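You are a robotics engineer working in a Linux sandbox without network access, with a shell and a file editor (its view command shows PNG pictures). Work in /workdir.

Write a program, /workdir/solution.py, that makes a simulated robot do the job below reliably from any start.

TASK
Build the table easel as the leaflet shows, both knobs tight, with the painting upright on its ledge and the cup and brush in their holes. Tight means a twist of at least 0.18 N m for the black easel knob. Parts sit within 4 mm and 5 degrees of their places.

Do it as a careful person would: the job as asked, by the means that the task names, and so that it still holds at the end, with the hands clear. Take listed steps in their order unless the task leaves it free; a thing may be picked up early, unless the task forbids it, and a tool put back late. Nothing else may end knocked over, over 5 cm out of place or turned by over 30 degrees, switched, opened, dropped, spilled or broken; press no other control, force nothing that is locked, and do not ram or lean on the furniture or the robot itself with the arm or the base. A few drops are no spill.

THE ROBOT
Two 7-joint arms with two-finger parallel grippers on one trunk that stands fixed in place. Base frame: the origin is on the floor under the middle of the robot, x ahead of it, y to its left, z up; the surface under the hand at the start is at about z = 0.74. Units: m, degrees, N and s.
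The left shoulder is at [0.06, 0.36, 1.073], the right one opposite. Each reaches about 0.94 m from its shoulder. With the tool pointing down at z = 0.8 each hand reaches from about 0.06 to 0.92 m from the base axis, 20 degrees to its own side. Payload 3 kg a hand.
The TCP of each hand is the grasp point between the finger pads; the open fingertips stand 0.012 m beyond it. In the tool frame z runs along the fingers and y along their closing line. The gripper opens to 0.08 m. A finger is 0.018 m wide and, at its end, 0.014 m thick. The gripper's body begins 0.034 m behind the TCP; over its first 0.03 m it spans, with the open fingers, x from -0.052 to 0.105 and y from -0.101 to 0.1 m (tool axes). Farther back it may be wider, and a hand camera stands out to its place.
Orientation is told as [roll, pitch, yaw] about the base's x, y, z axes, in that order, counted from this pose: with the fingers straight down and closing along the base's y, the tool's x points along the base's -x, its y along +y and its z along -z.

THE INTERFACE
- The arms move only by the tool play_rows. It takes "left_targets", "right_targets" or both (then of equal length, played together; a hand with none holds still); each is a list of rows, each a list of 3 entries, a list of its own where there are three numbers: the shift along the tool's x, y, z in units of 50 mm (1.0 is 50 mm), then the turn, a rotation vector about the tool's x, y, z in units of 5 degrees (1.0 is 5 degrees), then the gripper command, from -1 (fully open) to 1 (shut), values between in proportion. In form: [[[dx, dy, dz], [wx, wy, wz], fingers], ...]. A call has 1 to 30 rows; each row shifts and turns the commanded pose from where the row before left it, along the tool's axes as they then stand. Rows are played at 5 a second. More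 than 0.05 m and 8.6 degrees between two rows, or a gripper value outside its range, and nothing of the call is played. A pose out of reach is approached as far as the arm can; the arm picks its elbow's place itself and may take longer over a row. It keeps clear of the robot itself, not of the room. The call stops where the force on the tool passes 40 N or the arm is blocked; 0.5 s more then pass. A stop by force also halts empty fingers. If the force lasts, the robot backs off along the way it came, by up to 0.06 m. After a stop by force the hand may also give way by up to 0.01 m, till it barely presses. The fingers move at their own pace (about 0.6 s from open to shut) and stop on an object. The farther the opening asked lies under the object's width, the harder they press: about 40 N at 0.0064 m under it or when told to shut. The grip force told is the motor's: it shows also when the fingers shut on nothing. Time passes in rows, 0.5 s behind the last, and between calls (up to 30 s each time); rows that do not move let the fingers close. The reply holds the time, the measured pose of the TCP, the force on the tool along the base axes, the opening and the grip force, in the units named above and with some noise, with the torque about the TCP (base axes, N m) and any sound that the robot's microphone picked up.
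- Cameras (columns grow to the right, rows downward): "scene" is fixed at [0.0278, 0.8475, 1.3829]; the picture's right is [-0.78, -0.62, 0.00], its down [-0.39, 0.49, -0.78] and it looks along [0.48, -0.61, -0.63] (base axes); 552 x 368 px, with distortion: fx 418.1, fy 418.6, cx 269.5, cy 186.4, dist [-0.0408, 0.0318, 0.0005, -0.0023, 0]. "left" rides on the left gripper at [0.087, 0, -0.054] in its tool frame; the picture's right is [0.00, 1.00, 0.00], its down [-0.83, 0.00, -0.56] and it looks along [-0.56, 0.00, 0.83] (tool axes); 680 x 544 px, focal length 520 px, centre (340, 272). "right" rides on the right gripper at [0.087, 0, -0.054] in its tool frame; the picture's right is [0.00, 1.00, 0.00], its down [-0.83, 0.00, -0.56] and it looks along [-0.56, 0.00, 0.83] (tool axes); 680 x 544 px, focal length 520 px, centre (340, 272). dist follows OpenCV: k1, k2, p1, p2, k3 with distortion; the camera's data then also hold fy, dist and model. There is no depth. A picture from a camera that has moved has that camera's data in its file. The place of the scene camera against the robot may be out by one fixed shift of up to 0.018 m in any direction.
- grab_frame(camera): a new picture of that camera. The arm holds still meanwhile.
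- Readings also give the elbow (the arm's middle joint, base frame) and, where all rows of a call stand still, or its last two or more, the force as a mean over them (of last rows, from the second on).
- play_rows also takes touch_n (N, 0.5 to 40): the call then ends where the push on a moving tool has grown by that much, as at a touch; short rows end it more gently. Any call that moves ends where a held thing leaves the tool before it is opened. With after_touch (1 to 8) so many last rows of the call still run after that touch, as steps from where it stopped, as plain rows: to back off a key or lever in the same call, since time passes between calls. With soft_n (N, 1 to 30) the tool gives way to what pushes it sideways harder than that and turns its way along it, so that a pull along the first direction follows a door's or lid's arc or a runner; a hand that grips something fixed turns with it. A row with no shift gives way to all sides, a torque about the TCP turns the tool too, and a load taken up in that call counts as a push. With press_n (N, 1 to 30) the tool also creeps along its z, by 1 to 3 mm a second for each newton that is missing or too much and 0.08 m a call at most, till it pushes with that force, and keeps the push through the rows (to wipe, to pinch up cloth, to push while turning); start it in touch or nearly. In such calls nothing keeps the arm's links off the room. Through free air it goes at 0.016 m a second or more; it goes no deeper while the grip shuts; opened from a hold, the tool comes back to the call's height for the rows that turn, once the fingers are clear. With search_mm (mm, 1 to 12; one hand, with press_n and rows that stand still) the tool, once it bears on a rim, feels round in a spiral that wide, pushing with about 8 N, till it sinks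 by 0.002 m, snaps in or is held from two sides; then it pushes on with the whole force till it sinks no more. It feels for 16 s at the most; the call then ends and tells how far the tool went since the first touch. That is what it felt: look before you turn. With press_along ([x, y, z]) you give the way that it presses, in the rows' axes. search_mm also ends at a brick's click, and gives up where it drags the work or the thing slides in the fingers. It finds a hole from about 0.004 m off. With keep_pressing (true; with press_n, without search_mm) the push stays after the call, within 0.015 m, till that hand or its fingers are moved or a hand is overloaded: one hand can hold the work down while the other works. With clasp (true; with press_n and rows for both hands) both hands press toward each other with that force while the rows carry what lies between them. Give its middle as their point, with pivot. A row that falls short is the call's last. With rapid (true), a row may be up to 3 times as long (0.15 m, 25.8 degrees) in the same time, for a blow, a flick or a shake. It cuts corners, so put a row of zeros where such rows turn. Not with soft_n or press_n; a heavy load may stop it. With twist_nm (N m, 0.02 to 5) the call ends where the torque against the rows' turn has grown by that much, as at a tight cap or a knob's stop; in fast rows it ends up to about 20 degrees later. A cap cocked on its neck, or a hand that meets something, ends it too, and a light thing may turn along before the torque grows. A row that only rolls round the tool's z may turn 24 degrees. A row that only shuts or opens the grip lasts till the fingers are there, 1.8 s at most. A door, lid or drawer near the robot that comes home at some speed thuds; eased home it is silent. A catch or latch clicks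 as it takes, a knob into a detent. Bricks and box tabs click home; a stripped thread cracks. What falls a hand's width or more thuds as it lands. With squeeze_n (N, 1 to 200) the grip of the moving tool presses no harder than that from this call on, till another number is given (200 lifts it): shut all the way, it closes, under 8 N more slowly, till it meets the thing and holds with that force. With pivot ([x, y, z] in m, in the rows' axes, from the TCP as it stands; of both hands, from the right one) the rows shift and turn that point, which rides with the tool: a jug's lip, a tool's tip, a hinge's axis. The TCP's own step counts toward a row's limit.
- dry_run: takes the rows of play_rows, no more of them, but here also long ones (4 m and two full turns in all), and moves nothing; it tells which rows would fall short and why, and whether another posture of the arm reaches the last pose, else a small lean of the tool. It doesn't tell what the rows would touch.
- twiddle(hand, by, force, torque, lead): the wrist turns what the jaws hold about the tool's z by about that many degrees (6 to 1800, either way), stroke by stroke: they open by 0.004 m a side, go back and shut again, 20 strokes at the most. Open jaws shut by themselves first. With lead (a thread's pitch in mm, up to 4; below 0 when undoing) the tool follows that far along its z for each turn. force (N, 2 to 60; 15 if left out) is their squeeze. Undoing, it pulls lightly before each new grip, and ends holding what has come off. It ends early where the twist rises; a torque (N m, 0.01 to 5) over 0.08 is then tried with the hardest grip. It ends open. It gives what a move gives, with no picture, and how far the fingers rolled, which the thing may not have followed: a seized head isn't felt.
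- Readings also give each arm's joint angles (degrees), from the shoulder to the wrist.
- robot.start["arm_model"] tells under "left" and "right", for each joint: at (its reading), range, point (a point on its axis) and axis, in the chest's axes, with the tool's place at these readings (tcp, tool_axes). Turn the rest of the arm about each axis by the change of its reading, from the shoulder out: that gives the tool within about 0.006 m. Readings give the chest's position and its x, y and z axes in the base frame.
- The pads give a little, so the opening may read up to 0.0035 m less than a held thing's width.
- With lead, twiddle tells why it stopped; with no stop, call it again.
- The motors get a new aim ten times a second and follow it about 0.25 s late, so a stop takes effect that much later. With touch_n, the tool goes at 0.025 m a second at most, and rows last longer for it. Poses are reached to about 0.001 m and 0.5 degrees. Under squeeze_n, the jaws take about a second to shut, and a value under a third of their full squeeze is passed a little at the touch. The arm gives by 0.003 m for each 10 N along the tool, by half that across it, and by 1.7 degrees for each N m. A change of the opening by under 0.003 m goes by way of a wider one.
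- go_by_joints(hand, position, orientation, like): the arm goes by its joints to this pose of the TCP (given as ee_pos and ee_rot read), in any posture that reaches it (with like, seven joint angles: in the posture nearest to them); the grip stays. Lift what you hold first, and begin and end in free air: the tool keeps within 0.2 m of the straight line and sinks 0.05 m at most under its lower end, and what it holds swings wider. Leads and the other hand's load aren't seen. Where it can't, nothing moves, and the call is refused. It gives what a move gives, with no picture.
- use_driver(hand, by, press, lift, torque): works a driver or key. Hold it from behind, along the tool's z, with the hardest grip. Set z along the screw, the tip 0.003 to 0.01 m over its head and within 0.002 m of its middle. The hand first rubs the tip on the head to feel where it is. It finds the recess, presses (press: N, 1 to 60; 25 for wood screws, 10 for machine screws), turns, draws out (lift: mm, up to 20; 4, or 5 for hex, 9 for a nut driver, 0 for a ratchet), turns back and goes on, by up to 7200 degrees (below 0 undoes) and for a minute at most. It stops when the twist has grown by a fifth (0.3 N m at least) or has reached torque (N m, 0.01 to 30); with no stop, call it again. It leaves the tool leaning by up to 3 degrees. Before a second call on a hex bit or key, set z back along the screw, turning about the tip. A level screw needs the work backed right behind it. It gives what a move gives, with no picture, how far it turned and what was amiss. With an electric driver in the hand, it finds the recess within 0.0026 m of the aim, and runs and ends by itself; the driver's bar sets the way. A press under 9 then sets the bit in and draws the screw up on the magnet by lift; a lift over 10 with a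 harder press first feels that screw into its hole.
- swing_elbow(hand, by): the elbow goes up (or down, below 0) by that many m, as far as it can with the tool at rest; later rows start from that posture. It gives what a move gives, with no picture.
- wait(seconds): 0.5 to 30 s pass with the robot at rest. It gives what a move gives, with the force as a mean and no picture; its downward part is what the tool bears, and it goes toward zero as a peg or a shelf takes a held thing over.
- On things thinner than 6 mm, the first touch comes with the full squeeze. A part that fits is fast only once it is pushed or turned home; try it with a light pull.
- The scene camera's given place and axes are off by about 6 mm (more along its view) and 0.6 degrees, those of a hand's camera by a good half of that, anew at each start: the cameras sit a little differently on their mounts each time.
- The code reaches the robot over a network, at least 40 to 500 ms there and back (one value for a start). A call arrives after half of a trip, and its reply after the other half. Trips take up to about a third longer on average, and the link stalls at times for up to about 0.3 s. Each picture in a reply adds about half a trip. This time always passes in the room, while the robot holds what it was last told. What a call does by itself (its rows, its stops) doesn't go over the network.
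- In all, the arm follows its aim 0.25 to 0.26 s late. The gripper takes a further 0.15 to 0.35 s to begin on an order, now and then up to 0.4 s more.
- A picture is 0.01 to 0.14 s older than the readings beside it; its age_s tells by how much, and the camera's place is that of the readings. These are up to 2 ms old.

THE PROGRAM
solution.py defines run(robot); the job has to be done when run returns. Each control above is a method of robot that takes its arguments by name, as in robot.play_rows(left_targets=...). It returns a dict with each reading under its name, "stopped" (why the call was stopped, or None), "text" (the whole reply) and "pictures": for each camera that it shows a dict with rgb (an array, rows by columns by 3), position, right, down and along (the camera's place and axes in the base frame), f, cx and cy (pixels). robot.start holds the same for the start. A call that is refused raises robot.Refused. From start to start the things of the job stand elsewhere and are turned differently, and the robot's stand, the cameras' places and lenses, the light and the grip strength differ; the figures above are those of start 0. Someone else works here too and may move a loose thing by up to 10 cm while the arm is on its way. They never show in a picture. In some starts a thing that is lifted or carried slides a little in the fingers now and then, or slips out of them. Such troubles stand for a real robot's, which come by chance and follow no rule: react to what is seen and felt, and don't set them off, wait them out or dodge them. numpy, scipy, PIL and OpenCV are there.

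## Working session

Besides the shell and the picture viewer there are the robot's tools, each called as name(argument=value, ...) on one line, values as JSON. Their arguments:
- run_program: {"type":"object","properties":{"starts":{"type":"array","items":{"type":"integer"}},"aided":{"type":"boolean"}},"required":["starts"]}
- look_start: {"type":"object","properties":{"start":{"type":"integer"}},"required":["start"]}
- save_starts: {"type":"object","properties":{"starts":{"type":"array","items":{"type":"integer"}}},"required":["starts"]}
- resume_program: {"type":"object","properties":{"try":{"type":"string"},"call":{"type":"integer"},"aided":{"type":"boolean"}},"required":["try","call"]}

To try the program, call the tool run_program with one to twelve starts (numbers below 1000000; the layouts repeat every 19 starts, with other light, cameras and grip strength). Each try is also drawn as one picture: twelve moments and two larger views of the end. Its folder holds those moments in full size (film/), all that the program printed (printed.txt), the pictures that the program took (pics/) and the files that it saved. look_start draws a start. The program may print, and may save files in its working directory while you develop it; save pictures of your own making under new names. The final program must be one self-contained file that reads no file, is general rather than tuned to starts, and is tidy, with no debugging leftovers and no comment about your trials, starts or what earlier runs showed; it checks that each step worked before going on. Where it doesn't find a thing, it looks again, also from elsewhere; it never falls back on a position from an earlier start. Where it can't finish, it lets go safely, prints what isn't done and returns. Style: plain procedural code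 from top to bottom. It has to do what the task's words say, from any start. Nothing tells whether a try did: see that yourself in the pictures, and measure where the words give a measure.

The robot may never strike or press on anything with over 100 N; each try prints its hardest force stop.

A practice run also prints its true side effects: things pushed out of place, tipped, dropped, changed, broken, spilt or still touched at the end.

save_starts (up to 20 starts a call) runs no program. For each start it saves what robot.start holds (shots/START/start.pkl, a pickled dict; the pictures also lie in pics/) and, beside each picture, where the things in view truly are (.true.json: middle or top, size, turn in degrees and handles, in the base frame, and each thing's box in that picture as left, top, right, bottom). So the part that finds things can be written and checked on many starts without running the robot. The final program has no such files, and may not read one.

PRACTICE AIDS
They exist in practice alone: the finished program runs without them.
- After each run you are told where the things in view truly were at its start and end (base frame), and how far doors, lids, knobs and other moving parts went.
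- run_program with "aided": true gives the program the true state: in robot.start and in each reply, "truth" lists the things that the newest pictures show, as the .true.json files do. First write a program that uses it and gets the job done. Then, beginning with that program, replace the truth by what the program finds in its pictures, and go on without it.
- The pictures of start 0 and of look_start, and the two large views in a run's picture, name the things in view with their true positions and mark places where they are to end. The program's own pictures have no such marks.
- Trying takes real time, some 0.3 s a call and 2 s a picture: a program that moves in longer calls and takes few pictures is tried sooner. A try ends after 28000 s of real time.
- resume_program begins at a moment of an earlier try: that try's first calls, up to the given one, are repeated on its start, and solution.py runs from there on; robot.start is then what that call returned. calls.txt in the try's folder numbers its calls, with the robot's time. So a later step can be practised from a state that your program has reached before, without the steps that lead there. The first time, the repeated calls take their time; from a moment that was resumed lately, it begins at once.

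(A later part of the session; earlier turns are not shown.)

```bash
cd /workdir; cat > dev/brief.sh <<'E'
#!/bin/bash
# brief.sh RUN : dev.txt without the routine lines
grep -v -E "^    (view|anchor|mounts|RESYNC|stroke|slide|home)" /workdir/runs/$1/dev.txt | sed -E 's/ F \[.*w([0-9.]+)/ w\1/; s/ cpu=.*//; s/  +/ /g' | cut -c1-${2:-150}
E
chmod +x dev/brief.sh; for s in 8 13 17; do echo "=== $s"; dev/brief.sh 041_start$s; done
```

```text
=== 8
 leaflet 0.49 [761.76 237.13 742.06 -0.28 0.03 -90.86]
== call 58 survey t=108
 look_at knob 1 0.74 [ 0.53 -0.04 -0.24 -4.07 0.22 0. ]
 plan 3.1 knob 1 left [ 0. 0. 18. 180. 0. 0.] relay drop 0
 last look 0.82 [-2.12 -0.94 2.12]
 pick knob 1 width 27.1 [ 0.25 -0.44 0.73 0.24 -0.06 0.12] dz 0.7 3.5
 put_down knob 1 [-0.37 0.21 0.43 -0.1 0.1 -0.25]
== call 81 done base t=161
 look_at upright 2 1.00 [ 1.26 0.35 -2.57 -2.02 0.1 0.06]
 plan 5.5 upright 2 left [ 8. 0. 178. 180. 60. 0.] relay drop 0
 last look 0.96 [-0.82 -0.35 1.36]
 pick upright 2 width 23.7 [ 0.19 -0.3 1.09 0.03 -0.23 0.12] dz 3.0 4.75
 put_down upright 2 [-0.14 -0.5 -2.08 -0.03 0.13 -0.13]
== call 104 relay upright right t=209
 look_at upright 2 0.95 [ 0.76 -1. 0.6 -0.52 -0.12 -0.63]
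 plan 2.2 upright 2 right [ 8. 0. 178. 180. 42. 0.] drop 0
 last look 0.97 [-0.53 0.15 -1.15]
 pick upright 2 width 23.8 [-0.43 -0.29 0.05 -0.28 -0.08 -0.08] dz -0.0 3.75
 load upright 2 0.98 [-0.38 -1.42 0.76 -0.92 0.19 -0.32] [0.12 0.12 0.1 0.17 0.05 0.18]
 hop [0. 0.] [ 85.84 22.19 25.16 -0.24 -0.06 -179.57] w23.8 STOP
 hop [0. 0.] [ 84.63 22.25 20.77 -0.32 0.04 -179.6 ] w23.8 
 refit upright right 0.98 [ 0.67 -0.6 -0.89 0.21 0.35 -0.92]
 TRUE upright right [ 0.3 0.65 -0.5 ] yaw -180.0 tilt 0 base err [-1.72 -0.96 0.11]
 seat 1.9 mm 1.0 deg
== call 155 done upright right t=305
 look_at upright 1 1.00 [ 2.52 1.53 0.52 -0.47 -0.2 2.58]
 plan 1.9 upright 1 left [ 4. 0. 178. 180. 50. 0.] drop 0
 last look 0.98 [-0.51 -0.3 0.46]
 pick upright 1 width 23.8 [ 0.48 -0.44 -0.06 -0.35 0.15 0.05] dz 0.4 4.75
 load upright 1 0.85 [-2.07 -0.24 0.23 -0.85 -0.22 0.25] [0.13 0.11 0.11 0.21 0.06 0.18]
 hop [0. 0.] [-84.76 22. 26.96 -0.13 0.15 0.02] w23.8 STOP
 hop [0. 0.] [-84.64 22.19 26.66 -0.13 0.15 0.02] w23.8 STOP
 hop [0.7 0. ] [-84.33 22.06 26.86 -0.2 0.15 0.09] w23.8 STOP
 hop [-0.7 0. ] [-85.91 22.39 26.06 -0.2 0.15 0.09] w23.8 STOP
 hop [0. 0.7] [-84.17 22.85 26.96 -0.2 0.15 0.09] w23.8 STOP
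 hop [ 0. -0.7] [-84.68 21.69 27.26 -0.13 0.15 0.02] w23.8 STOP
upright left: the upright does not go in
== call 226 trouble t=416
 load upright 1 0.86 [-0.57 -0.42 0.97 -0.09 0.22 -0.25] [0.13 0.1 0.11 0.2 0.06 0.16]
 hop [0. 0.] [-85.77 21.53 26.5 0.38 -0.38 0.15] w23.8 STOP
 hop [0. 0.] [-85.41 21.08 26.71 0.38 -0.28 0.15] w23.8 STOP
 hop [0.7 0. ] [-84.59 22.17 27.19 0.32 -0.48 0.13] w23.8 STOP
 hop [-0.7 0. ] [-84.1 22.03 26.89 0.32 -0.48 0.13] w23.8 STOP
 hop [0. 0.7] [-84.9 23.3 26.89 0.32 -0.48 0.13] w23.8 STOP
 hop [ 0. -0.7] [-85.12 20.82 26.69 0.38 -0.48 0.05] w23.8 STOP
upright left: the upright does not go in
== call 279 trouble t=483
 load upright 1 0.82 [ 0.42 -0.47 0.58 -0.17 -0.12 0. ] [0.16 0.11 0.13 0.22 0.06 0.18]
 hop [0. 0.] [-85.23 21.33 26.25 0.08 0.13 -0.22] w23.8 STOP
 hop [0. 0.] [-85.72 22.37 21.85 -0.05 0.13 -0.16] w23.8 
 refit upright left 0.93 [-0.85 0.13 0.24 -0.01 -0. -1.3 ]
 TRUE upright left [ 0.63 0.44 -0.5 ] yaw -1.0 tilt 0 base err [ 0.11 -0.64 0.24]
 seat 0.9 mm 1.3 deg
== call 313 done upright left t=536
 look_at brace 1 0.89 [ 1.12 0.05 -1.41 -0.64 0.43 -0.12]
 plan 6.7 brace 1 left [ 0. 14. 24. 180. -10. -90.] relay drop 0
 last look 0.92 [-0.17 0.39 -0.22]
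 pick brace 1 width 9.1 [ 0.13 0.51 -0.34 -0.29 -0.23 0.06] dz 0.0 0.0
 put_down brace 1 [-1.53 0.98 2.16 -0.15 -0.07 0.15]
== call 338 relay brace left t=577
 look_at brace 1 0.82 [ 0.55 -0.05 -2.3 -0.62 0.93 0.96]
 plan 5.4 brace 1 left [ 0. 33. 17. 180. 29. 90.] drop 0
 last look 0.97 [-1.02 0.54 0.13]
 pick brace 1 width 9.2 [ 0.25 -0.23 0.26 0.39 -0.17 -0.05] dz 0.0 0.0
 load brace 1 0.95 [-2.23 -1.75 -1.22 0.42 1.85 -0.55] [0.17 0.23 0.14 0.4 0.35 0.46]
 hop [0. 0.] [-86.19 34.52 39.26 0.23 0.15 -0.02] w9.2 STOP
 hop [0. 0.] [-86.09 34.51 39.16 0.23 0.15 -0.02] w9.2 STOP
 hop [0.7 0. ] [-84.83 34.01 40.06 0.23 0.15 -0.02] w9.2 STOP
 hop [-0.7 0. ] [-85.55 33.77 40.66 0.23 0.15 -0.02] w9.2 STOP
 hop [0. 0.7] [-84.71 34.2 40.26 0.23 0.15 -0.02] w9.2 STOP
 hop [ 0. -0.7] [-85.11 34.23 39.96 0.23 0.15 -0.02] w9.2 STOP
brace left: the brace does not go in
== call 412 trouble t=682
 put_down brace 1 [-0.5 0.63 -0.09 -0.01 0.32 0.1 ]
 look_at brace 1 0.91 [-0.66 -0.79 -1.92 -0.69 0.31 0.14]
 plan 3.9 brace 1 left [ 0. 33. 17. 180. 34. 90.] drop 0
 last look 0.98 [ 0.83 -1.09 0.64]
 pick brace 1 width 9.2 [ 0.27 0. -0.28 -0.11 0.21 0.08] dz 0.0 0.0
 load brace 1 0.96 [-1.66 -1.38 -2.87 -0.81 2.98 0.36] [0.17 0.25 0.14 0.42 0.34 0.46]
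 hop [0. 0.] [-85.47 34.33 40.19 -0.23 0.08 -0.05] w9.2 STOP
 hop [0. 0.] [-84.7 35.09 40.63 -0.13 0.08 -0.05] w9.2 STOP
 hop [0.7 0. ] [-84.18 34.14 41.13 -0.13 0.08 -0.05] w9.2 STOP
 hop [-0.7 0. ] [-85.73 34.77 39.83 -0.13 0.08 -0.05] w9.2 STOP
 hop [0. 0.7] [-84.88 35.41 40.33 -0.13 0.08 -0.05] w9.2 STOP
 hop [ 0. -0.7] [-84.8 33.97 40.39 -0.23 0.08 -0.05] w9.2 STOP
brace left: the brace does not go in
== call 489 trouble t=794
 put_down brace 1 [-1.29 -1.06 -0.74 -0. 0.07 -0.09]
 look_at brace 1 0.88 [-1.38 0.04 -2.24 -0.09 0.58 0.99]
 plan 3.9 brace 1 left [ 0. 33. 17. 180. 34. 90.] drop 0
 last look 0.99 [ 1.45 -0.57 0.83]
 pick brace 1 width 9.4 [-0.15 0.38 0.35 0.16 0.18 -0.08] dz 0.0 0.0
 load brace 1 0.96 [-1.15 -1.2 -2.92 -0.05 2.25 -0.39] [0.22 0.26 0.14 0.47 0.37 0.52]
 hop [0. 0.] [-84.55 34.7 40.25 0.18 0.03 0.1 ] w9.4 STOP
 hop [0. 0.] [-84.77 34.42 40.35 0.18 0.03 0.1 ] w9.4 STOP
 hop [0.7 0. ] [-84.24 34.78 40.45 0.18 0.03 0.1 ] w9.4 STOP
 hop [-0.7 0. ] [-84.65 34.71 40.15 0.18 0.03 0.1 ] w9.4 STOP
 hop [0. 0.7] [-84.24 34.78 40.55 0.18 0.03 0.1 ] w9.4 STOP
 hop [ 0. -0.7] [-84.19 33.47 40.35 0.18 -0.05 0.16] w9.4 STOP
brace left: the brace does not go in
== call 573 trouble t=912
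 put_down brace 1 [ 1.19 -0.28 -1.47 -0.19 -0.03 -0.15]
Not done: brace left, brace right, peg left, peg right, ledge placed, slat low, slat middle, slat high, rail placed, knob left, knob right, painting p
=== 13
== call 56 survey t=108
 push left [-6.16 29.36 -0. ] []
 pushed w79.9 STOP
 push left [-6.12 29.37 -0. ] []
 pushed w79.9 STOP
 push left [-6.09 29.38 -0. ] []
 pushed w79.9 STOP
== call 110 done base t=245
 look_at upright 1 0.99 [ 0.06 -0.32 -0.4 -1.21 -0.15 -0.03]
 plan 4.7 upright 1 left [ 8. 0. 105. 180. 90. 0.] relay drop 0
 last look 0.90 [-0.19 0.69 0.44]
 pick upright 1 width 23.8 [-0.55 -0.4 0.43 -0.18 -0.02 0.02] dz 0.0 0.0
 put_down upright 1 [ 0.59 0.85 0.28 0.08 -0.08 0.2 ]
== call 133 relay upright left t=296
 look_at upright 1 0.97 [ 2.05 -0.54 -0.31 0.09 -0.06 0.01]
 plan 1.7 upright 1 right [ 0. 0. 178. 180. 50. 0.] drop 0
 last look 0.98 [0.05 0.86 0.08]
 pick upright 1 width 23.8 [ 0.14 0.68 0.2 -0.02 0.26 -0.07] dz 0.0 0.0
 load upright 1 0.93 [0.48 0.06 0.12 0.32 0.33 0.08] [0.13 0.2 0.13 0.21 0.06 0.19]
 hop [0. 0.] [-85.17 22.74 21.3 0.29 -0.07 -0.09] w23.8 
 refit upright left 0.88 [-1.22 -0.04 -0.44 -0.07 -0.04 0.38]
 TRUE upright left [-0.41 0.76 -0.5 ] yaw 0.0 tilt 0 base err [ 1.07 0.34 -0.42]
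 seat 1.4 mm 0.4 deg
== call 178 done upright left t=389
 look_at upright 2 0.99 [ 0.23 -0.4 -0.48 -0.02 -0.02 -0.1 ]
 plan 4.3 upright 2 left [ 8. 0. 105. 180. 90. 0.] relay drop 0
 last look 0.97 [-0.48 -0.42 0.54]
 pick upright 2 width 23.5 [-0.53 0.08 -0.03 -0.05 0.27 -0.18] dz 0.0 0.0
 put_down upright 2 [ 0.5 0.99 -0.25 0.05 -0.27 0.2 ]
== call 208 relay upright right t=452
 look_at upright 2 0.98 [ 1.36 -0.07 -0.2 -0.26 -0.06 0.12]
 plan 1.6 upright 2 left [ 0. 0. 178. 180. 50. 0.] drop 0
 last look 0.98 [1.12 0.09 0.07]
 pick upright 2 width 23.7 [-0.06 -1.77 -1.35 0.32 -0.14 0.18] dz 0.0 0.0
 load upright 2 0.99 [-0.09 -0.57 1.21 0.14 -0.13 -0.26] [0.13 0.14 0.11 0.21 0.05 0.19]
 hop [0. 0.] [ 84.55 21.7 25.79 -0.03 0.1 179.58] w23.6 STOP
 hop [0. 0.] [ 84.28 22.07 25.09 0.04 0.1 179.5 ] w23.6 STOP
 hop [0.7 0. ] [ 85.33 21.82 24.89 -0.03 -0. 179.58] w23.6 STOP
 hop [-0.7 0. ] [ 84.81 21.82 24.99 0.04 0.1 179.5 ] w23.6 STOP
 hop [0. 0.7] [ 84.74 21.82 21.29 0.23 0.1 179.57] w23.6 
 refit upright right 0.86 [-1.15 -0.11 -0.11 0.1 0.08 -1.66]
 TRUE upright right [ 0.16 0.02 -0.5 ] yaw 179.0 tilt 0 base err [ 0.45 0.65 -0.14]
 seat 1.1 mm 1.7 deg
== call 273 done upright right t=554
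 look_at brace 2 0.85 [ 1.33 -0. -0.98 0.23 0.77 -0.82]
 plan 4.6 brace 2 right [ 0. 26. 17. 180. 0. -90.] relay drop 0
 last look 0.97 [0.18 0.11 0.56]
 pick brace 2 width 9.6 [ 0.16 -0.07 -0.05 -0.25 -0.33 -0.32] dz 0.0 0.0
 put_down brace 2 [-1.05 0.55 1.26 0.24 0.23 -0.4 ]
== call 303 relay brace left t=613
 look_at brace 2 0.83 [ 1.4 0.87 -0.75 1.43 0.19 0.12]
 plan 2.6 brace 2 right [ 0. 40. 16.5 180. 25. 90. ] drop 0
 last look 0.99 [ 2.99 0.15 -0.15]
 pick brace 2 width 9.1 [ 0.27 -0.02 -0.47 -0.1 -0.42 -0.01] dz 0.0 0.0
 load brace 2 0.95 [-1.71 -0.42 -1.14 -1.55 1.49 -0.74] [0.25 0.28 0.16 0.46 0.35 0.46]
 hop [0. 0.] [-85.59 34.53 40.37 -0.29 0.08 -0.13] w9.1 STOP
 hop [0. 0.] [-84.93 35.84 41.2 -0.19 0.08 -0.13] w9.1 STOP
 hop [0.7 0. ] [-84.68 34.53 41.27 -0.29 0.08 -0.13] w9.1 STOP
 hop [-0.7 0. ] [-85.76 34.33 38.6 -0.19 0.08 -0.13] w9.1 STOP
 hop [0. 0.7] [-85.05 35.1 40.77 -0.29 0.08 -0.13] w9.1 STOP
 hop [ 0. -0.7] [-85.3 34.17 40.77 -0.29 0.17 -0.18] w9.1 STOP
brace left: the brace does not go in
== call 377 trouble t=725
 put_down brace 2 [-0.04 0.52 -0.46 -0.24 0.13 0.11]
 look_at brace 2 0.75 [-1.42 0.49 -1.6 -0.04 0.5 -2.21]
 plan 1.7 brace 2 right [ 0. 33. 17. 180. 29. 90.] drop 0
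 last look 0.99 [-1.9 -0.41 0.37]
 pick brace 2 width 9.5 [ 0.56 0.46 -0.12 0.18 0.3 0.06] dz 0.0 0.0
 load brace 2 0.98 [ 0.26 -1.1 -2.15 0.49 1.92 -0.21] [0.19 0.28 0.13 0.45 0.28 0.41]
 hop [0. 0.] [-85.59 33.85 40.35 0.4 -0.01 -0.29] w9.5 STOP
 hop [0. 0.] [-84.68 34.66 40.75 0.4 -0.01 -0.29] w9.5 STOP
 hop [0.7 0. ] [-84.63 34.26 40.75 0.4 -0.01 -0.29] w9.5 STOP
 hop [-0.7 0. ] [-86.14 34.29 40.25 0.4 -0.01 -0.29] w9.5 STOP
 hop [0. 0.7] [-86.09 34.7 38.55 0.4 -0.01 -0.29] w9.5 STOP
 hop [ 0. -0.7] [-85.47 33.66 41.55 0.4 -0.01 -0.29] w9.5 STOP
brace left: the brace does not go in
== call 446 trouble t=841
 put_down brace 2 [ 1.92 -0.9 -1.39 0.12 0.42 0.06]
 look_at brace 2 0.73 [-3.55 -0.4 -1.34 -1.12 0.49 -0.86]
 plan 1.7 brace 2 right [ 0. 33. 17. 180. 29. 90.] drop 0
 last look 0.99 [-1.98 -0.43 -0.08]
 pick brace 2 width 9.4 [ 0.32 0.19 -0.37 -0.05 0.29 -0.25] dz 0.0 0.0
 load brace 2 0.96 [ 0.78 0.68 -1.9 -0.19 2.03 -0.19] [0.19 0.24 0.14 0.4 0.29 0.33]
 hop [0. 0.] [-84.81 33.8 41.69 0.12 -0.14 -0.13] w9.4 STOP
 hop [0. 0.] [-85.71 34.19 40.19 0.12 -0.23 -0.08] w9.4 STOP
 hop [0.7 0. ] [-84.72 34.31 41.39 0.12 -0.23 -0.08] w9.4 STOP
 hop [-0.7 0. ] [-86.4 34.52 39.59 0.12 -0.14 -0.13] w9.4 STOP
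 hop [0. 0.7] [-84.68 35.32 40.79 0.12 -0.14 -0.13] w9.4 STOP
 hop [ 0. -0.7] [-84.9 33.69 40.49 0.12 -0.14 -0.13] w9.4 STOP
brace left: the brace does not go in
== call 520 trouble t=964
 put_down brace 2 [ 0.72 -0.77 0.04 0.07 0.04 0.06]
Not done: brace left, brace right, peg left, peg right, ledge placed, slat low, slat middle, slat high, rail placed, knob left, knob right, painting p
=== 17
== call 57 survey t=108
== call 57 done base t=108
 look_at upright 2 0.99 [-0.51 -0.25 -0.89 -0.75 -0.01 0.06]
 plan 6.1 upright 2 left [ 8. 0. 105. 180. 90. 0.] relay drop 0
 last look 0.94 [ 0.03 -0.53 0.03]
 pick upright 2 width 23.5 [ 0.38 0.01 -0.22 -0.1 -0.03 -0.1 ] dz 0.0 0.0
 put_down upright 2 [ 0.21 1.25 -0.37 -0.1 0.13 0.2 ]
== call 86 relay upright right t=171
 look_at upright 2 0.95 [ 0.09 0.91 -1.83 -0.59 0.28 0.03]
 plan 4.5 upright 2 right [ 8. 0. 178. 180. -60. 180.] drop 0
 last look 0.83 [0.28 0.33 1.36]
 pick upright 2 width 23.8 [ 0.44 0.01 0.09 -0.12 0.38 -0.18] dz 0.7 0.75
 load upright 2 0.89 [-0.91 -1.39 -2.04 0.74 0.23 -1.1 ] [0.14 0.22 0.11 0.26 0.06 0.2 ]
 hop [0. 0.] [ 85.29 21.8 20.71 0.23 0.14 -179.93] w23.7 
 refit upright right 0.85 [-0.23 -0.44 -0.21 -0.08 -0. 0.22]
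 TRUE upright right [ 0.55 -0.51 -0.5 ] yaw 179.0 tilt 0 base err [-0.03 0.94 -0.57]
 seat 0.4 mm 0.2 deg
== call 136 done upright right t=265
 look_at upright 1 0.98 [-0.3 -0.11 -0.76 0.33 0.01 0.03]
 plan 5.8 upright 1 left [ 8. 0. 105. 180. 90. 0.] relay drop 0
 last look 0.98 [-0.16 -0.43 -0.21]
 pick upright 1 width 23.6 [-0.1 0.32 0.02 0.19 0.09 0.11] dz 0.0 0.0
 put_down upright 1 [-0.85 -0.08 -0.91 0.11 -0.39 -0.2 ]
== call 163 relay upright left t=318
 look_at upright 1 0.95 [-0.27 -0.6 -0.05 -0.5 0.07 -0.19]
 plan 1.6 upright 1 left [ 0. 0. 178. 180. 42. 0.] drop 0
 last look 0.99 [ 0.75 -0.15 -0.35]
 pick upright 1 width 24.1 [-0.05 -0.59 -0.4 -0. -0.37 0.05] dz 0.0 0.0
 load upright 1 0.98 [ 0.6 -0.08 -2.01 -0.9 -0.15 -0.75] [0.11 0.12 0.11 0.17 0.06 0.18]
 hop [0. 0.] [-85.41 21.94 20.15 -0.35 0.28 0.04] w24.1 
 refit upright left 0.98 [-0.62 0.47 -0.91 -0.1 -0.46 -1.15]
 TRUE upright left [ 0.74 1.09 -0.5 ] yaw -1.0 tilt 0 base err [ 0.19 0.93 -0.43]
 seat 1.9 mm 1.2 deg
== call 207 done upright left t=392
 look_at brace 2 0.86 [ 0.42 -0.1 -0.31 -0.26 0.12 0.21]
 plan 4.6 brace 2 right [ 0. 14. 24. 180. -10. -90.] relay drop 0
 last look 0.93 [ 0.66 -0.84 -0.98]
 pick brace 2 width 9.2 [ 0.19 -0.29 0.48 0.3 -0.15 -0.19] dz 0.0 0.0
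 put_down brace 2 [ 0.03 -0.36 1.19 0.3 0.06 0.17]
== call 234 relay brace left t=438
 look_at brace 2 0.77 [ 0.65 -0.06 -1.44 -1.7 0.16 0.91]
 plan 2.7 brace 2 left [ 0. 40. 16.5 180. 21. 90. ] drop 0
 last look 0.92 [-2.71 0.45 0.27]
 pick brace 2 width 9.2 [-0.23 -0.33 0.3 0.19 0.05 -0.07] dz 0.0 0.0
 load brace 2 0.89 [-1.44 0.36 -2.43 1.3 2.35 0.2 ] [0.21 0.35 0.25 0.43 0.34 0.45]
 hop [0. 0.] [-84.7 34.5 41.33 -0.21 0.02 0.1 ] w9.2 STOP
 hop [0. 0.] [-84.89 34.12 40.43 -0.21 0.02 0.1 ] w9.2 STOP
 hop [0.7 0. ] [-84.16 34.46 40.83 -0.21 0.02 0.1 ] w9.2 STOP
 hop [-0.7 0. ] [-85.55 34.53 39.73 -0.21 0.02 0.1 ] w9.2 STOP
 hop [0. 0.7] [-84.88 35.07 40.33 -0.21 0.02 0.1 ] w9.2 STOP
 hop [ 0. -0.7] [-84.79 34.15 40.53 -0.21 0.02 0.1 ] w9.2 STOP
brace left: the brace does not go in
== call 300 trouble t=542
 put_down brace 2 [-0.46 0.07 0.99 -0.11 0.2 -0.06]
 look_at brace 2 0.82 [-2.29 0.4 -2.6 -0.83 -0.02 1.65]
 plan 1.9 brace 2 left [ 0. 33. 17. 180. 29. 90.] drop 0
 last look 0.97 [-2.11 -1.11 0.35]
 pick brace 2 width 9.3 [-0.21 -0.68 0.37 -0.01 0.07 0.09] dz 0.0 0.0
 load brace 2 0.94 [ 0.83 -0.14 -2.42 -0.45 1.35 0.12] [0.24 0.27 0.2 0.48 0.43 0.45]
 hop [0. 0.] [-84.49 34.16 41.15 0.07 0.03 -0.29] w9.3 STOP
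 hop [0. 0.] [-84.74 34.6 39.95 0.07 0.03 -0.29] w9.3 STOP
 hop [0.7 0. ] [-84.88 34.22 40.35 0.07 0.03 -0.19] w9.3 STOP
 hop [-0.7 0. ] [-85.37 34.6 40.55 0.07 0.03 -0.29] w9.3 STOP
 hop [0. 0.7] [-85.6 34.95 39.55 0.07 0.03 -0.29] w9.3 STOP
 hop [ 0. -0.7] [-85.34 34.22 41.79 0.17 0.03 -0.29] w9.3 STOP
brace left: the brace does not go in
== call 373 trouble t=664
 put_down brace 2 [-0.04 -0.39 1.57 0.06 0.08 0.04]
 look_at brace 2 0.79 [-2.73 1.1 -2.14 -1.55 0.22 1.45]
 plan 1.9 brace 2 left [ 0. 33. 17. 180. 29. 90.] drop 0
 last look 0.91 [-1.87 -1.12 -0.17]
 pick brace 2 width 9.2 [ 0.26 0.39 -0.09 -0.11 0.12 -0.15] dz 0.0 0.0
 load brace 2 0.95 [-0.73 0.7 -1.7 -1.05 2.04 -1.09] [0.16 0.27 0.13 0.45 0.31 0.41]
 hop [0. 0.] [-85.87 34.81 38.95 0.22 -0.24 0.5 ] w9.2 STOP
 hop [0. 0.] [-84.6 34.5 40.05 0.22 -0.24 0.5 ] w9.2 STOP
 hop [0.7 0. ] [-84.74 34.35 40.82 -0.08 0.02 0.14] w9.2 STOP
 hop [-0.7 0. ] [-86.1 34. 39.82 -0.08 0.02 0.14] w9.2 STOP
 hop [0. 0.7] [-85.09 34.76 39.42 -0.08 0.02 0.14] w9.2 STOP
 hop [ 0. -0.7] [-85.44 34.22 40.72 -0.08 0.02 0.14] w9.2 STOP
brace left: the brace does not go in
== call 451 trouble t=784
 put_down brace 2 [ 0.26 -2.73 0.38 -0.12 0.03 -0.23]
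Not done: brace left, brace right, peg left, peg right, ledge placed, slat low, slat middle, slat high, rail placed, knob left, knob right, painting p
```

```bash
cd /workdir; for s in 10 2; do echo "=== $s"; dev/brief.sh 041_start$s 110 | grep -v -E "last look|look_at|put_down|pick " ; done
```

```text
=== 10
 painting 0.38 [ 619.07 -210.87 740.58 1.68 -0.83 -90.12]
== call 57 survey t=103
 find painting 0.27 [ 523.78 -212.4 743.84 -1.67 -0.07 90.06] [([0.62, -0.215, 0.821], -90.0, 0)]
 find painting 0.26 [894.02 641.31 749.16 0.28 -0.06 0.17] [([0.62, -0.215, 0.821], -90.0, 0)]
== call 97 done base t=175
 plan 2.8 upright 1 left [ 8. 0. 178. 180. -60. 180.] drop 0
 load upright 1 0.87 [ 1.23 -0.43 -0.82 -0.6 0.22 0.17] [0.32 0.28 0.26 0.33 0.22 0.27]
 hop [0. 0.] [-85.31 21.29 27.14 0.14 -0.26 -0.31] w23.8 STOP
 hop [0. 0.] [-85.5 22.79 22.12 0.19 -0.35 -0.29] w23.8 STOP
 refit upright left 0.99 [-0.59 0.37 -0.54 -0.4 -0.1 0.82]
 TRUE upright left [ 0.63 0.44 -0.5 ] yaw 0.0 tilt 0 base err [-0.6 -0.5 -0.4]
 seat 1.5 mm 0.9 deg
== call 151 done upright left t=268
 plan 7.4 upright 2 left [ 8. 0. 105. 180. 90. 0.] relay drop 0
== call 178 relay upright right t=315
 plan 2.8 upright 2 left [ 8. 0. 178. 180. 35. 0.] drop 0
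 load upright 2 0.96 [ 1.24 -0.79 -1.27 -0.62 -0.36 -0.79] [0.15 0.11 0.14 0.16 0.07 0.23]
 hop [0. 0.] [ 84.75 21.21 24.92 -0.25 -0.06 -179.58] w23.7 STOP
 hop [0. 0.] [ 84.69 21.54 24.91 -0.17 -0.16 -179.63] w23.7 STOP
 hop [0.7 0. ] [ 85.28 22.37 25.06 0.16 0.23 -179.56] w23.7 STOP
 hop [-0.7 0. ] [ 84.97 21.34 21.06 0.08 0.24 -179.61] w23.7 
 refit upright right 0.99 [ 1.01 -1.82 -1.08 0.58 0.45 -0.7 ]
 TRUE upright right [ 0.21 -0.34 -0.5 ] yaw -180.0 tilt 0 base err [-0.79 -0.78 -0.24]
 seat 3.6 mm 1.0 deg
== call 243 done upright right t=411
 plan 4.1 brace 1 right [ 0. 14. 24. 180. -20. -90.] relay drop 0
== call 276 relay brace left t=464
 plan 1.8 brace 1 left [ 0. 33. 17. 180. 29. 90.] drop 0
 load brace 1 0.66 [-0.62 -0.19 -0.67 -0.17 -0.4 -0.39] [0.38 0.61 0.63 0.64 0.77 0.94]
 hop [0. 0.] [-85.99 34.93 40.55 -0.62 -0.12 0.08] w9.2 STOP
 hop [0. 0.] [-85.4 34.87 39.95 -0.62 -0.12 0.08] w9.2 STOP
 hop [0.7 0. ] [-84.11 34.66 41.85 -0.62 -0.12 0.08] w9.2 STOP
 hop [-0.7 0. ] [-85.71 34.7 40.55 -0.62 -0.12 0.08] w9.2 STOP
 hop [0. 0.7] [-85.7 35.5 40.15 -0.62 -0.12 -0.02] w9.2 STOP
 hop [ 0. -0.7] [-84.15 34.16 40.65 -0.62 -0.12 0.08] w9.2 STOP
brace left: the brace does not go in
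== call 350 trouble t=563
 load brace 1 0.63 [ 0.55 -1.19 1.52 -0.12 0.03 0.46] [0.3 0.59 0.52 0.63 0.49 0.85]
 hop [0. 0.] [-84.68 33.71 39.23 -0.1 -0.72 -0.22] w9.2 STOP
 hop [0. 0.] [-83.99 33.65 39.03 -0.1 -0.72 -0.22] w9.2 STOP
 hop [0.7 0. ] [-85. 34.74 38.53 -0.1 -0.72 -0.22] w9.2 STOP
 hop [-0.7 0. ] [-86.46 34.06 34.63 -0.1 -0.72 -0.22] w9.2 
 refit brace left 0.93 [-0.87 -0.62 0.38 0.37 -0.1 0.58]
 TRUE brace left [-0.3 0.65 0.5 ] yaw 0.0 tilt 0 base err [-0.94 -0.11 -0.39]
 seat 1.4 mm 0.7 deg
== call 392 done brace left t=620
 plan 4.6 brace 2 right [ 0. 14. 24. 180. -20. -90.] relay drop 0
== call 420 relay brace right t=662
 plan 2.2 brace 2 left [ 0. 40. 16.5 180. 25. 90. ] drop 0
 load brace 2 0.92 [-1.06 -1.76 -0.77 0.36 0.63 -0.15] [0.17 0.34 0.17 0.46 0.28 0.52]
 hop [0. 0.] [84.71 34.67 41.89 0. 0.07 -0.05] w9.1 STOP
 hop [0. 0.] [84.83 34.86 40.39 0. 0.07 -0.05] w9.1 STOP
 hop [0.7 0. ] [85.74 34.53 39.74 -0.2 0.07 -0.15] w9.1 STOP
 hop [-0.7 0. ] [84.95 34.7 40.14 -0.2 0.07 -0.15] w9.1 STOP
 hop [0. 0.7] [85.03 36.1 39.43 -0.2 0.07 -0.05] w9.1 STOP
 hop [ 0. -0.7] [84.21 34.28 41.76 -0.1 0.07 -0.15] w9.1 STOP
brace right: the brace does not go in
== call 489 trouble t=757
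 load brace 2 0.83 [ 0.61 -0.83 0.39 0.67 -0.76 -1.86] [0.16 0.36 0.17 0.48 0.26 0.52]
 hop [0. 0.] [84.54 35.23 41.4 0.79 0.14 0.27] w9.1 STOP
 hop [0. 0.] [85.21 34.47 39.18 0.08 -0.01 0.35] w9.1 STOP
 hop [0.7 0. ] [85.79 34.16 42.41 0.18 -0.02 0.35] w9.1 STOP
 hop [-0.7 0. ] [84.93 34.29 41.38 0.08 -0.01 0.25] w9.1 STOP
 hop [0. 0.7] [84.87 34.9 39.28 0.08 -0.01 0.25] w9.1 STOP
 hop [ 0. -0.7] [85.62 34.14 40.98 0.08 -0.01 0.25] w9.1 STOP
brace right: the brace does not go in
== call 539 trouble t=818
Not done: brace right, peg left, peg right, ledge placed, slat low, slat middle, slat high, rail placed, knob 
=== 2
 leaflet 0.44 [ 673.39 140.73 744.48 -1.27 -0.09 -104.83]
 painting 0.43 [ 567.28 -113.82 742.33 0.13 -0.01 -87.38]
== call 57 survey t=99
== call 57 done base t=99
 plan 7.9 upright 2 left [ 8. 0. 178. 180. 60. 0.] relay drop 0
== call 80 relay upright right t=152
 plan 3.9 upright 2 right [ 8. 0. 178. 180. -50. 180.] drop 0
 load upright 2 0.90 [ 0.5 -1.64 1.44 0.26 0.42 -0.57] [0.12 0.15 0.09 0.23 0.06 0.19]
 hop [0. 0.] [ 85.87 22.09 20.88 0.03 0.33 -179.4 ] w23.8 
 refit upright right 0.95 [ 0.03 0.49 0.3 0.09 0.11 -1.25]
 TRUE upright right [-0.55 -0.56 -0.5 ] yaw -180.0 tilt 0 base err [-1.13 -1.29 -0.21]
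 seat 0.5 mm 1.3 deg
== call 129 done upright right t=242
 plan 6.9 upright 1 left [ 8. 0. 105. 180. 90. 0.] relay drop 0
== call 159 relay upright left t=309
 plan 2.1 upright 1 left [ 8. 0. 178. 180. 50. 0.] drop 0
 load upright 1 0.98 [ 0.38 0.17 0.69 0.15 0.02 -0.08] [0.12 0.31 0.14 0.24 0.06 0.23]
 hop [0. 0.] [-85.26 21.84 25.05 0.3 0.12 0.14] w23.6 STOP
 hop [0. 0.] [-84.86 21.84 20.63 0.23 0.02 0.22] w23.6 
 refit upright left 0.81 [-0.38 -0.16 0.09 0.01 0.13 -0.83]
 TRUE upright left [ 0.78 -0.26 -0.5 ] yaw 0.0 tilt 0 base err [ 0.33 -0.2 -0.43]
 seat 0.2 mm 0.8 deg
== call 210 done upright left t=393
 plan 6.5 brace 1 left [ 0. 14. 24. 180. -10. -90.] relay drop 0
brace left: the brace slipped out of the fingers
== call 226 trouble t=419
 find brace 1 0.74 [ 432.79 -275.14 760.65 -0.28 -0.53 -89.85] [([0.455, -0.23, 0.77], -90.0, 0), ([0.455, -0.
 plan 6.5 brace 2 left [ 0. 14. 24. 180. -10. -90.] relay drop 0
== call 267 relay brace left t=490
 plan 4.9 brace 2 left [ 0. 33. 17. 180. 29. 90.] drop 0
 load brace 2 0.96 [-3.04 -0.36 -1.68 -0.59 3.16 -0.53] [0.22 0.25 0.16 0.46 0.41 0.45]
 hop [0. 0.] [-84.57 34.64 34.47 -0.15 0.21 0.42] w9.4 STOP
 refit brace left 0.86 [-0.16 -0.47 -1.72 -0.17 -2.03 0.76]
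 TRUE brace left [0.64 0.87 0.5 ] yaw 0.0 tilt 0 base err [ 0.87 0.55 -0.39]
 seat 2.0 mm 2.2 deg
== call 309 done brace left t=563
 plan 4.2 brace 1 left [ 0. 14. 24. 180. -10. -90.] relay drop 0
== call 331 relay brace right t=598
 plan 1.8 brace 1 left [ 0. 40. 16.5 180. 25. 90. ] drop 0
 load brace 1 0.89 [-2.13 0.26 -1.33 0.84 1.85 0.15] [0.24 0.31 0.28 0.45 0.46 0.51]
 hop [0. 0.] [85.19 34.62 40.19 -0.15 -0.07 0.16] w9.2 STOP
 hop [0. 0.] [85.29 34.63 40.19 -0.15 -0.07 0.16] w9.2 STOP
 hop [0.7 0. ] [85.54 34.16 40.89 -0.15 -0.07 0.16] w9.2 STOP
 hop [-0.7 0. ] [84.12 34.32 40.09 -0.15 -0.07 0.16] w9.2 STOP
 hop [0. 0.7] [85.22 35.33 40.59 -0.15 -0.07 0.16] w9.2 STOP
 hop [ 0. -0.7] [85.29 34.63 40.29 -0.15 -0.07 0.16] w9.2 STOP
brace right: the brace does not go in
== call 398 trouble t=690
 plan 1.5 brace 1 left [ 0. 33. 17. 180. 34. 90.] drop 0
 load brace 1 0.93 [-3.03 0.72 -0.92 -1.49 1.56 0.09] [0.31 0.28 0.24 0.47 0.55 0.55]
 hop [0. 0.] [84.94 34.33 38.34 0.23 0.16 -0.17] w9.3 STOP
 hop [0. 0.] [85.14 34.32 34.5 0.13 0.16 -0.17] w9.3 
 refit brace right 0.71 [ 0.5 -0.52 -0.41 -0.08 -2.37 -0.53]
 TRUE brace right [ 0.39 -0.34 0.5 ] yaw -1.0 tilt 0 base err [-0.24 0.32 -0.28]
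 seat 0.7 mm 2.4 deg
== call 454 done brace right t=778
 plan 5.5 peg 1 right [ 10. 0. -16.6 0. -70. 0. ] drop 0
peg left: the peg is not where it was
== call 475 trouble t=816
 find peg 1 0.89 [ 375.78 -74.24 753.02 -176.94 89.86 93.15] [([0.376, -0.073, 0.753], 0.0, 90), ([0.376, -0.1
 plan 4.3 peg 1 right [ 10. 0. -16.6 0. -70. 0. ] drop 0
 refit upright left 0.96 [-0.33 -0.15 -0. 0.02 0.1 -0.9 ]
 load peg 1 0.88 [ 0.73 0.59 1.04 -0.1 -2.05 0.29] [0.45 0.39 0.37 0.97 1.09 0.93]
 hop [0. 0.] [-114.61 21.53 60.6 90.15 -67.63 88.98] w12.8 STOP
 hop [0. 0.] [-109.47 22.41 61.8 90.15 -67.63 88.98] w12.8 
peg left: the right hand finds no place to look from
== call 537 trouble t=926
== call 542 no way t=966
Stopped: there is no clear way back for the right hand
Not done: peg left, peg right, ledge placed, slat low, slat middle, slat high, rail placed, knob left, knob ri
```

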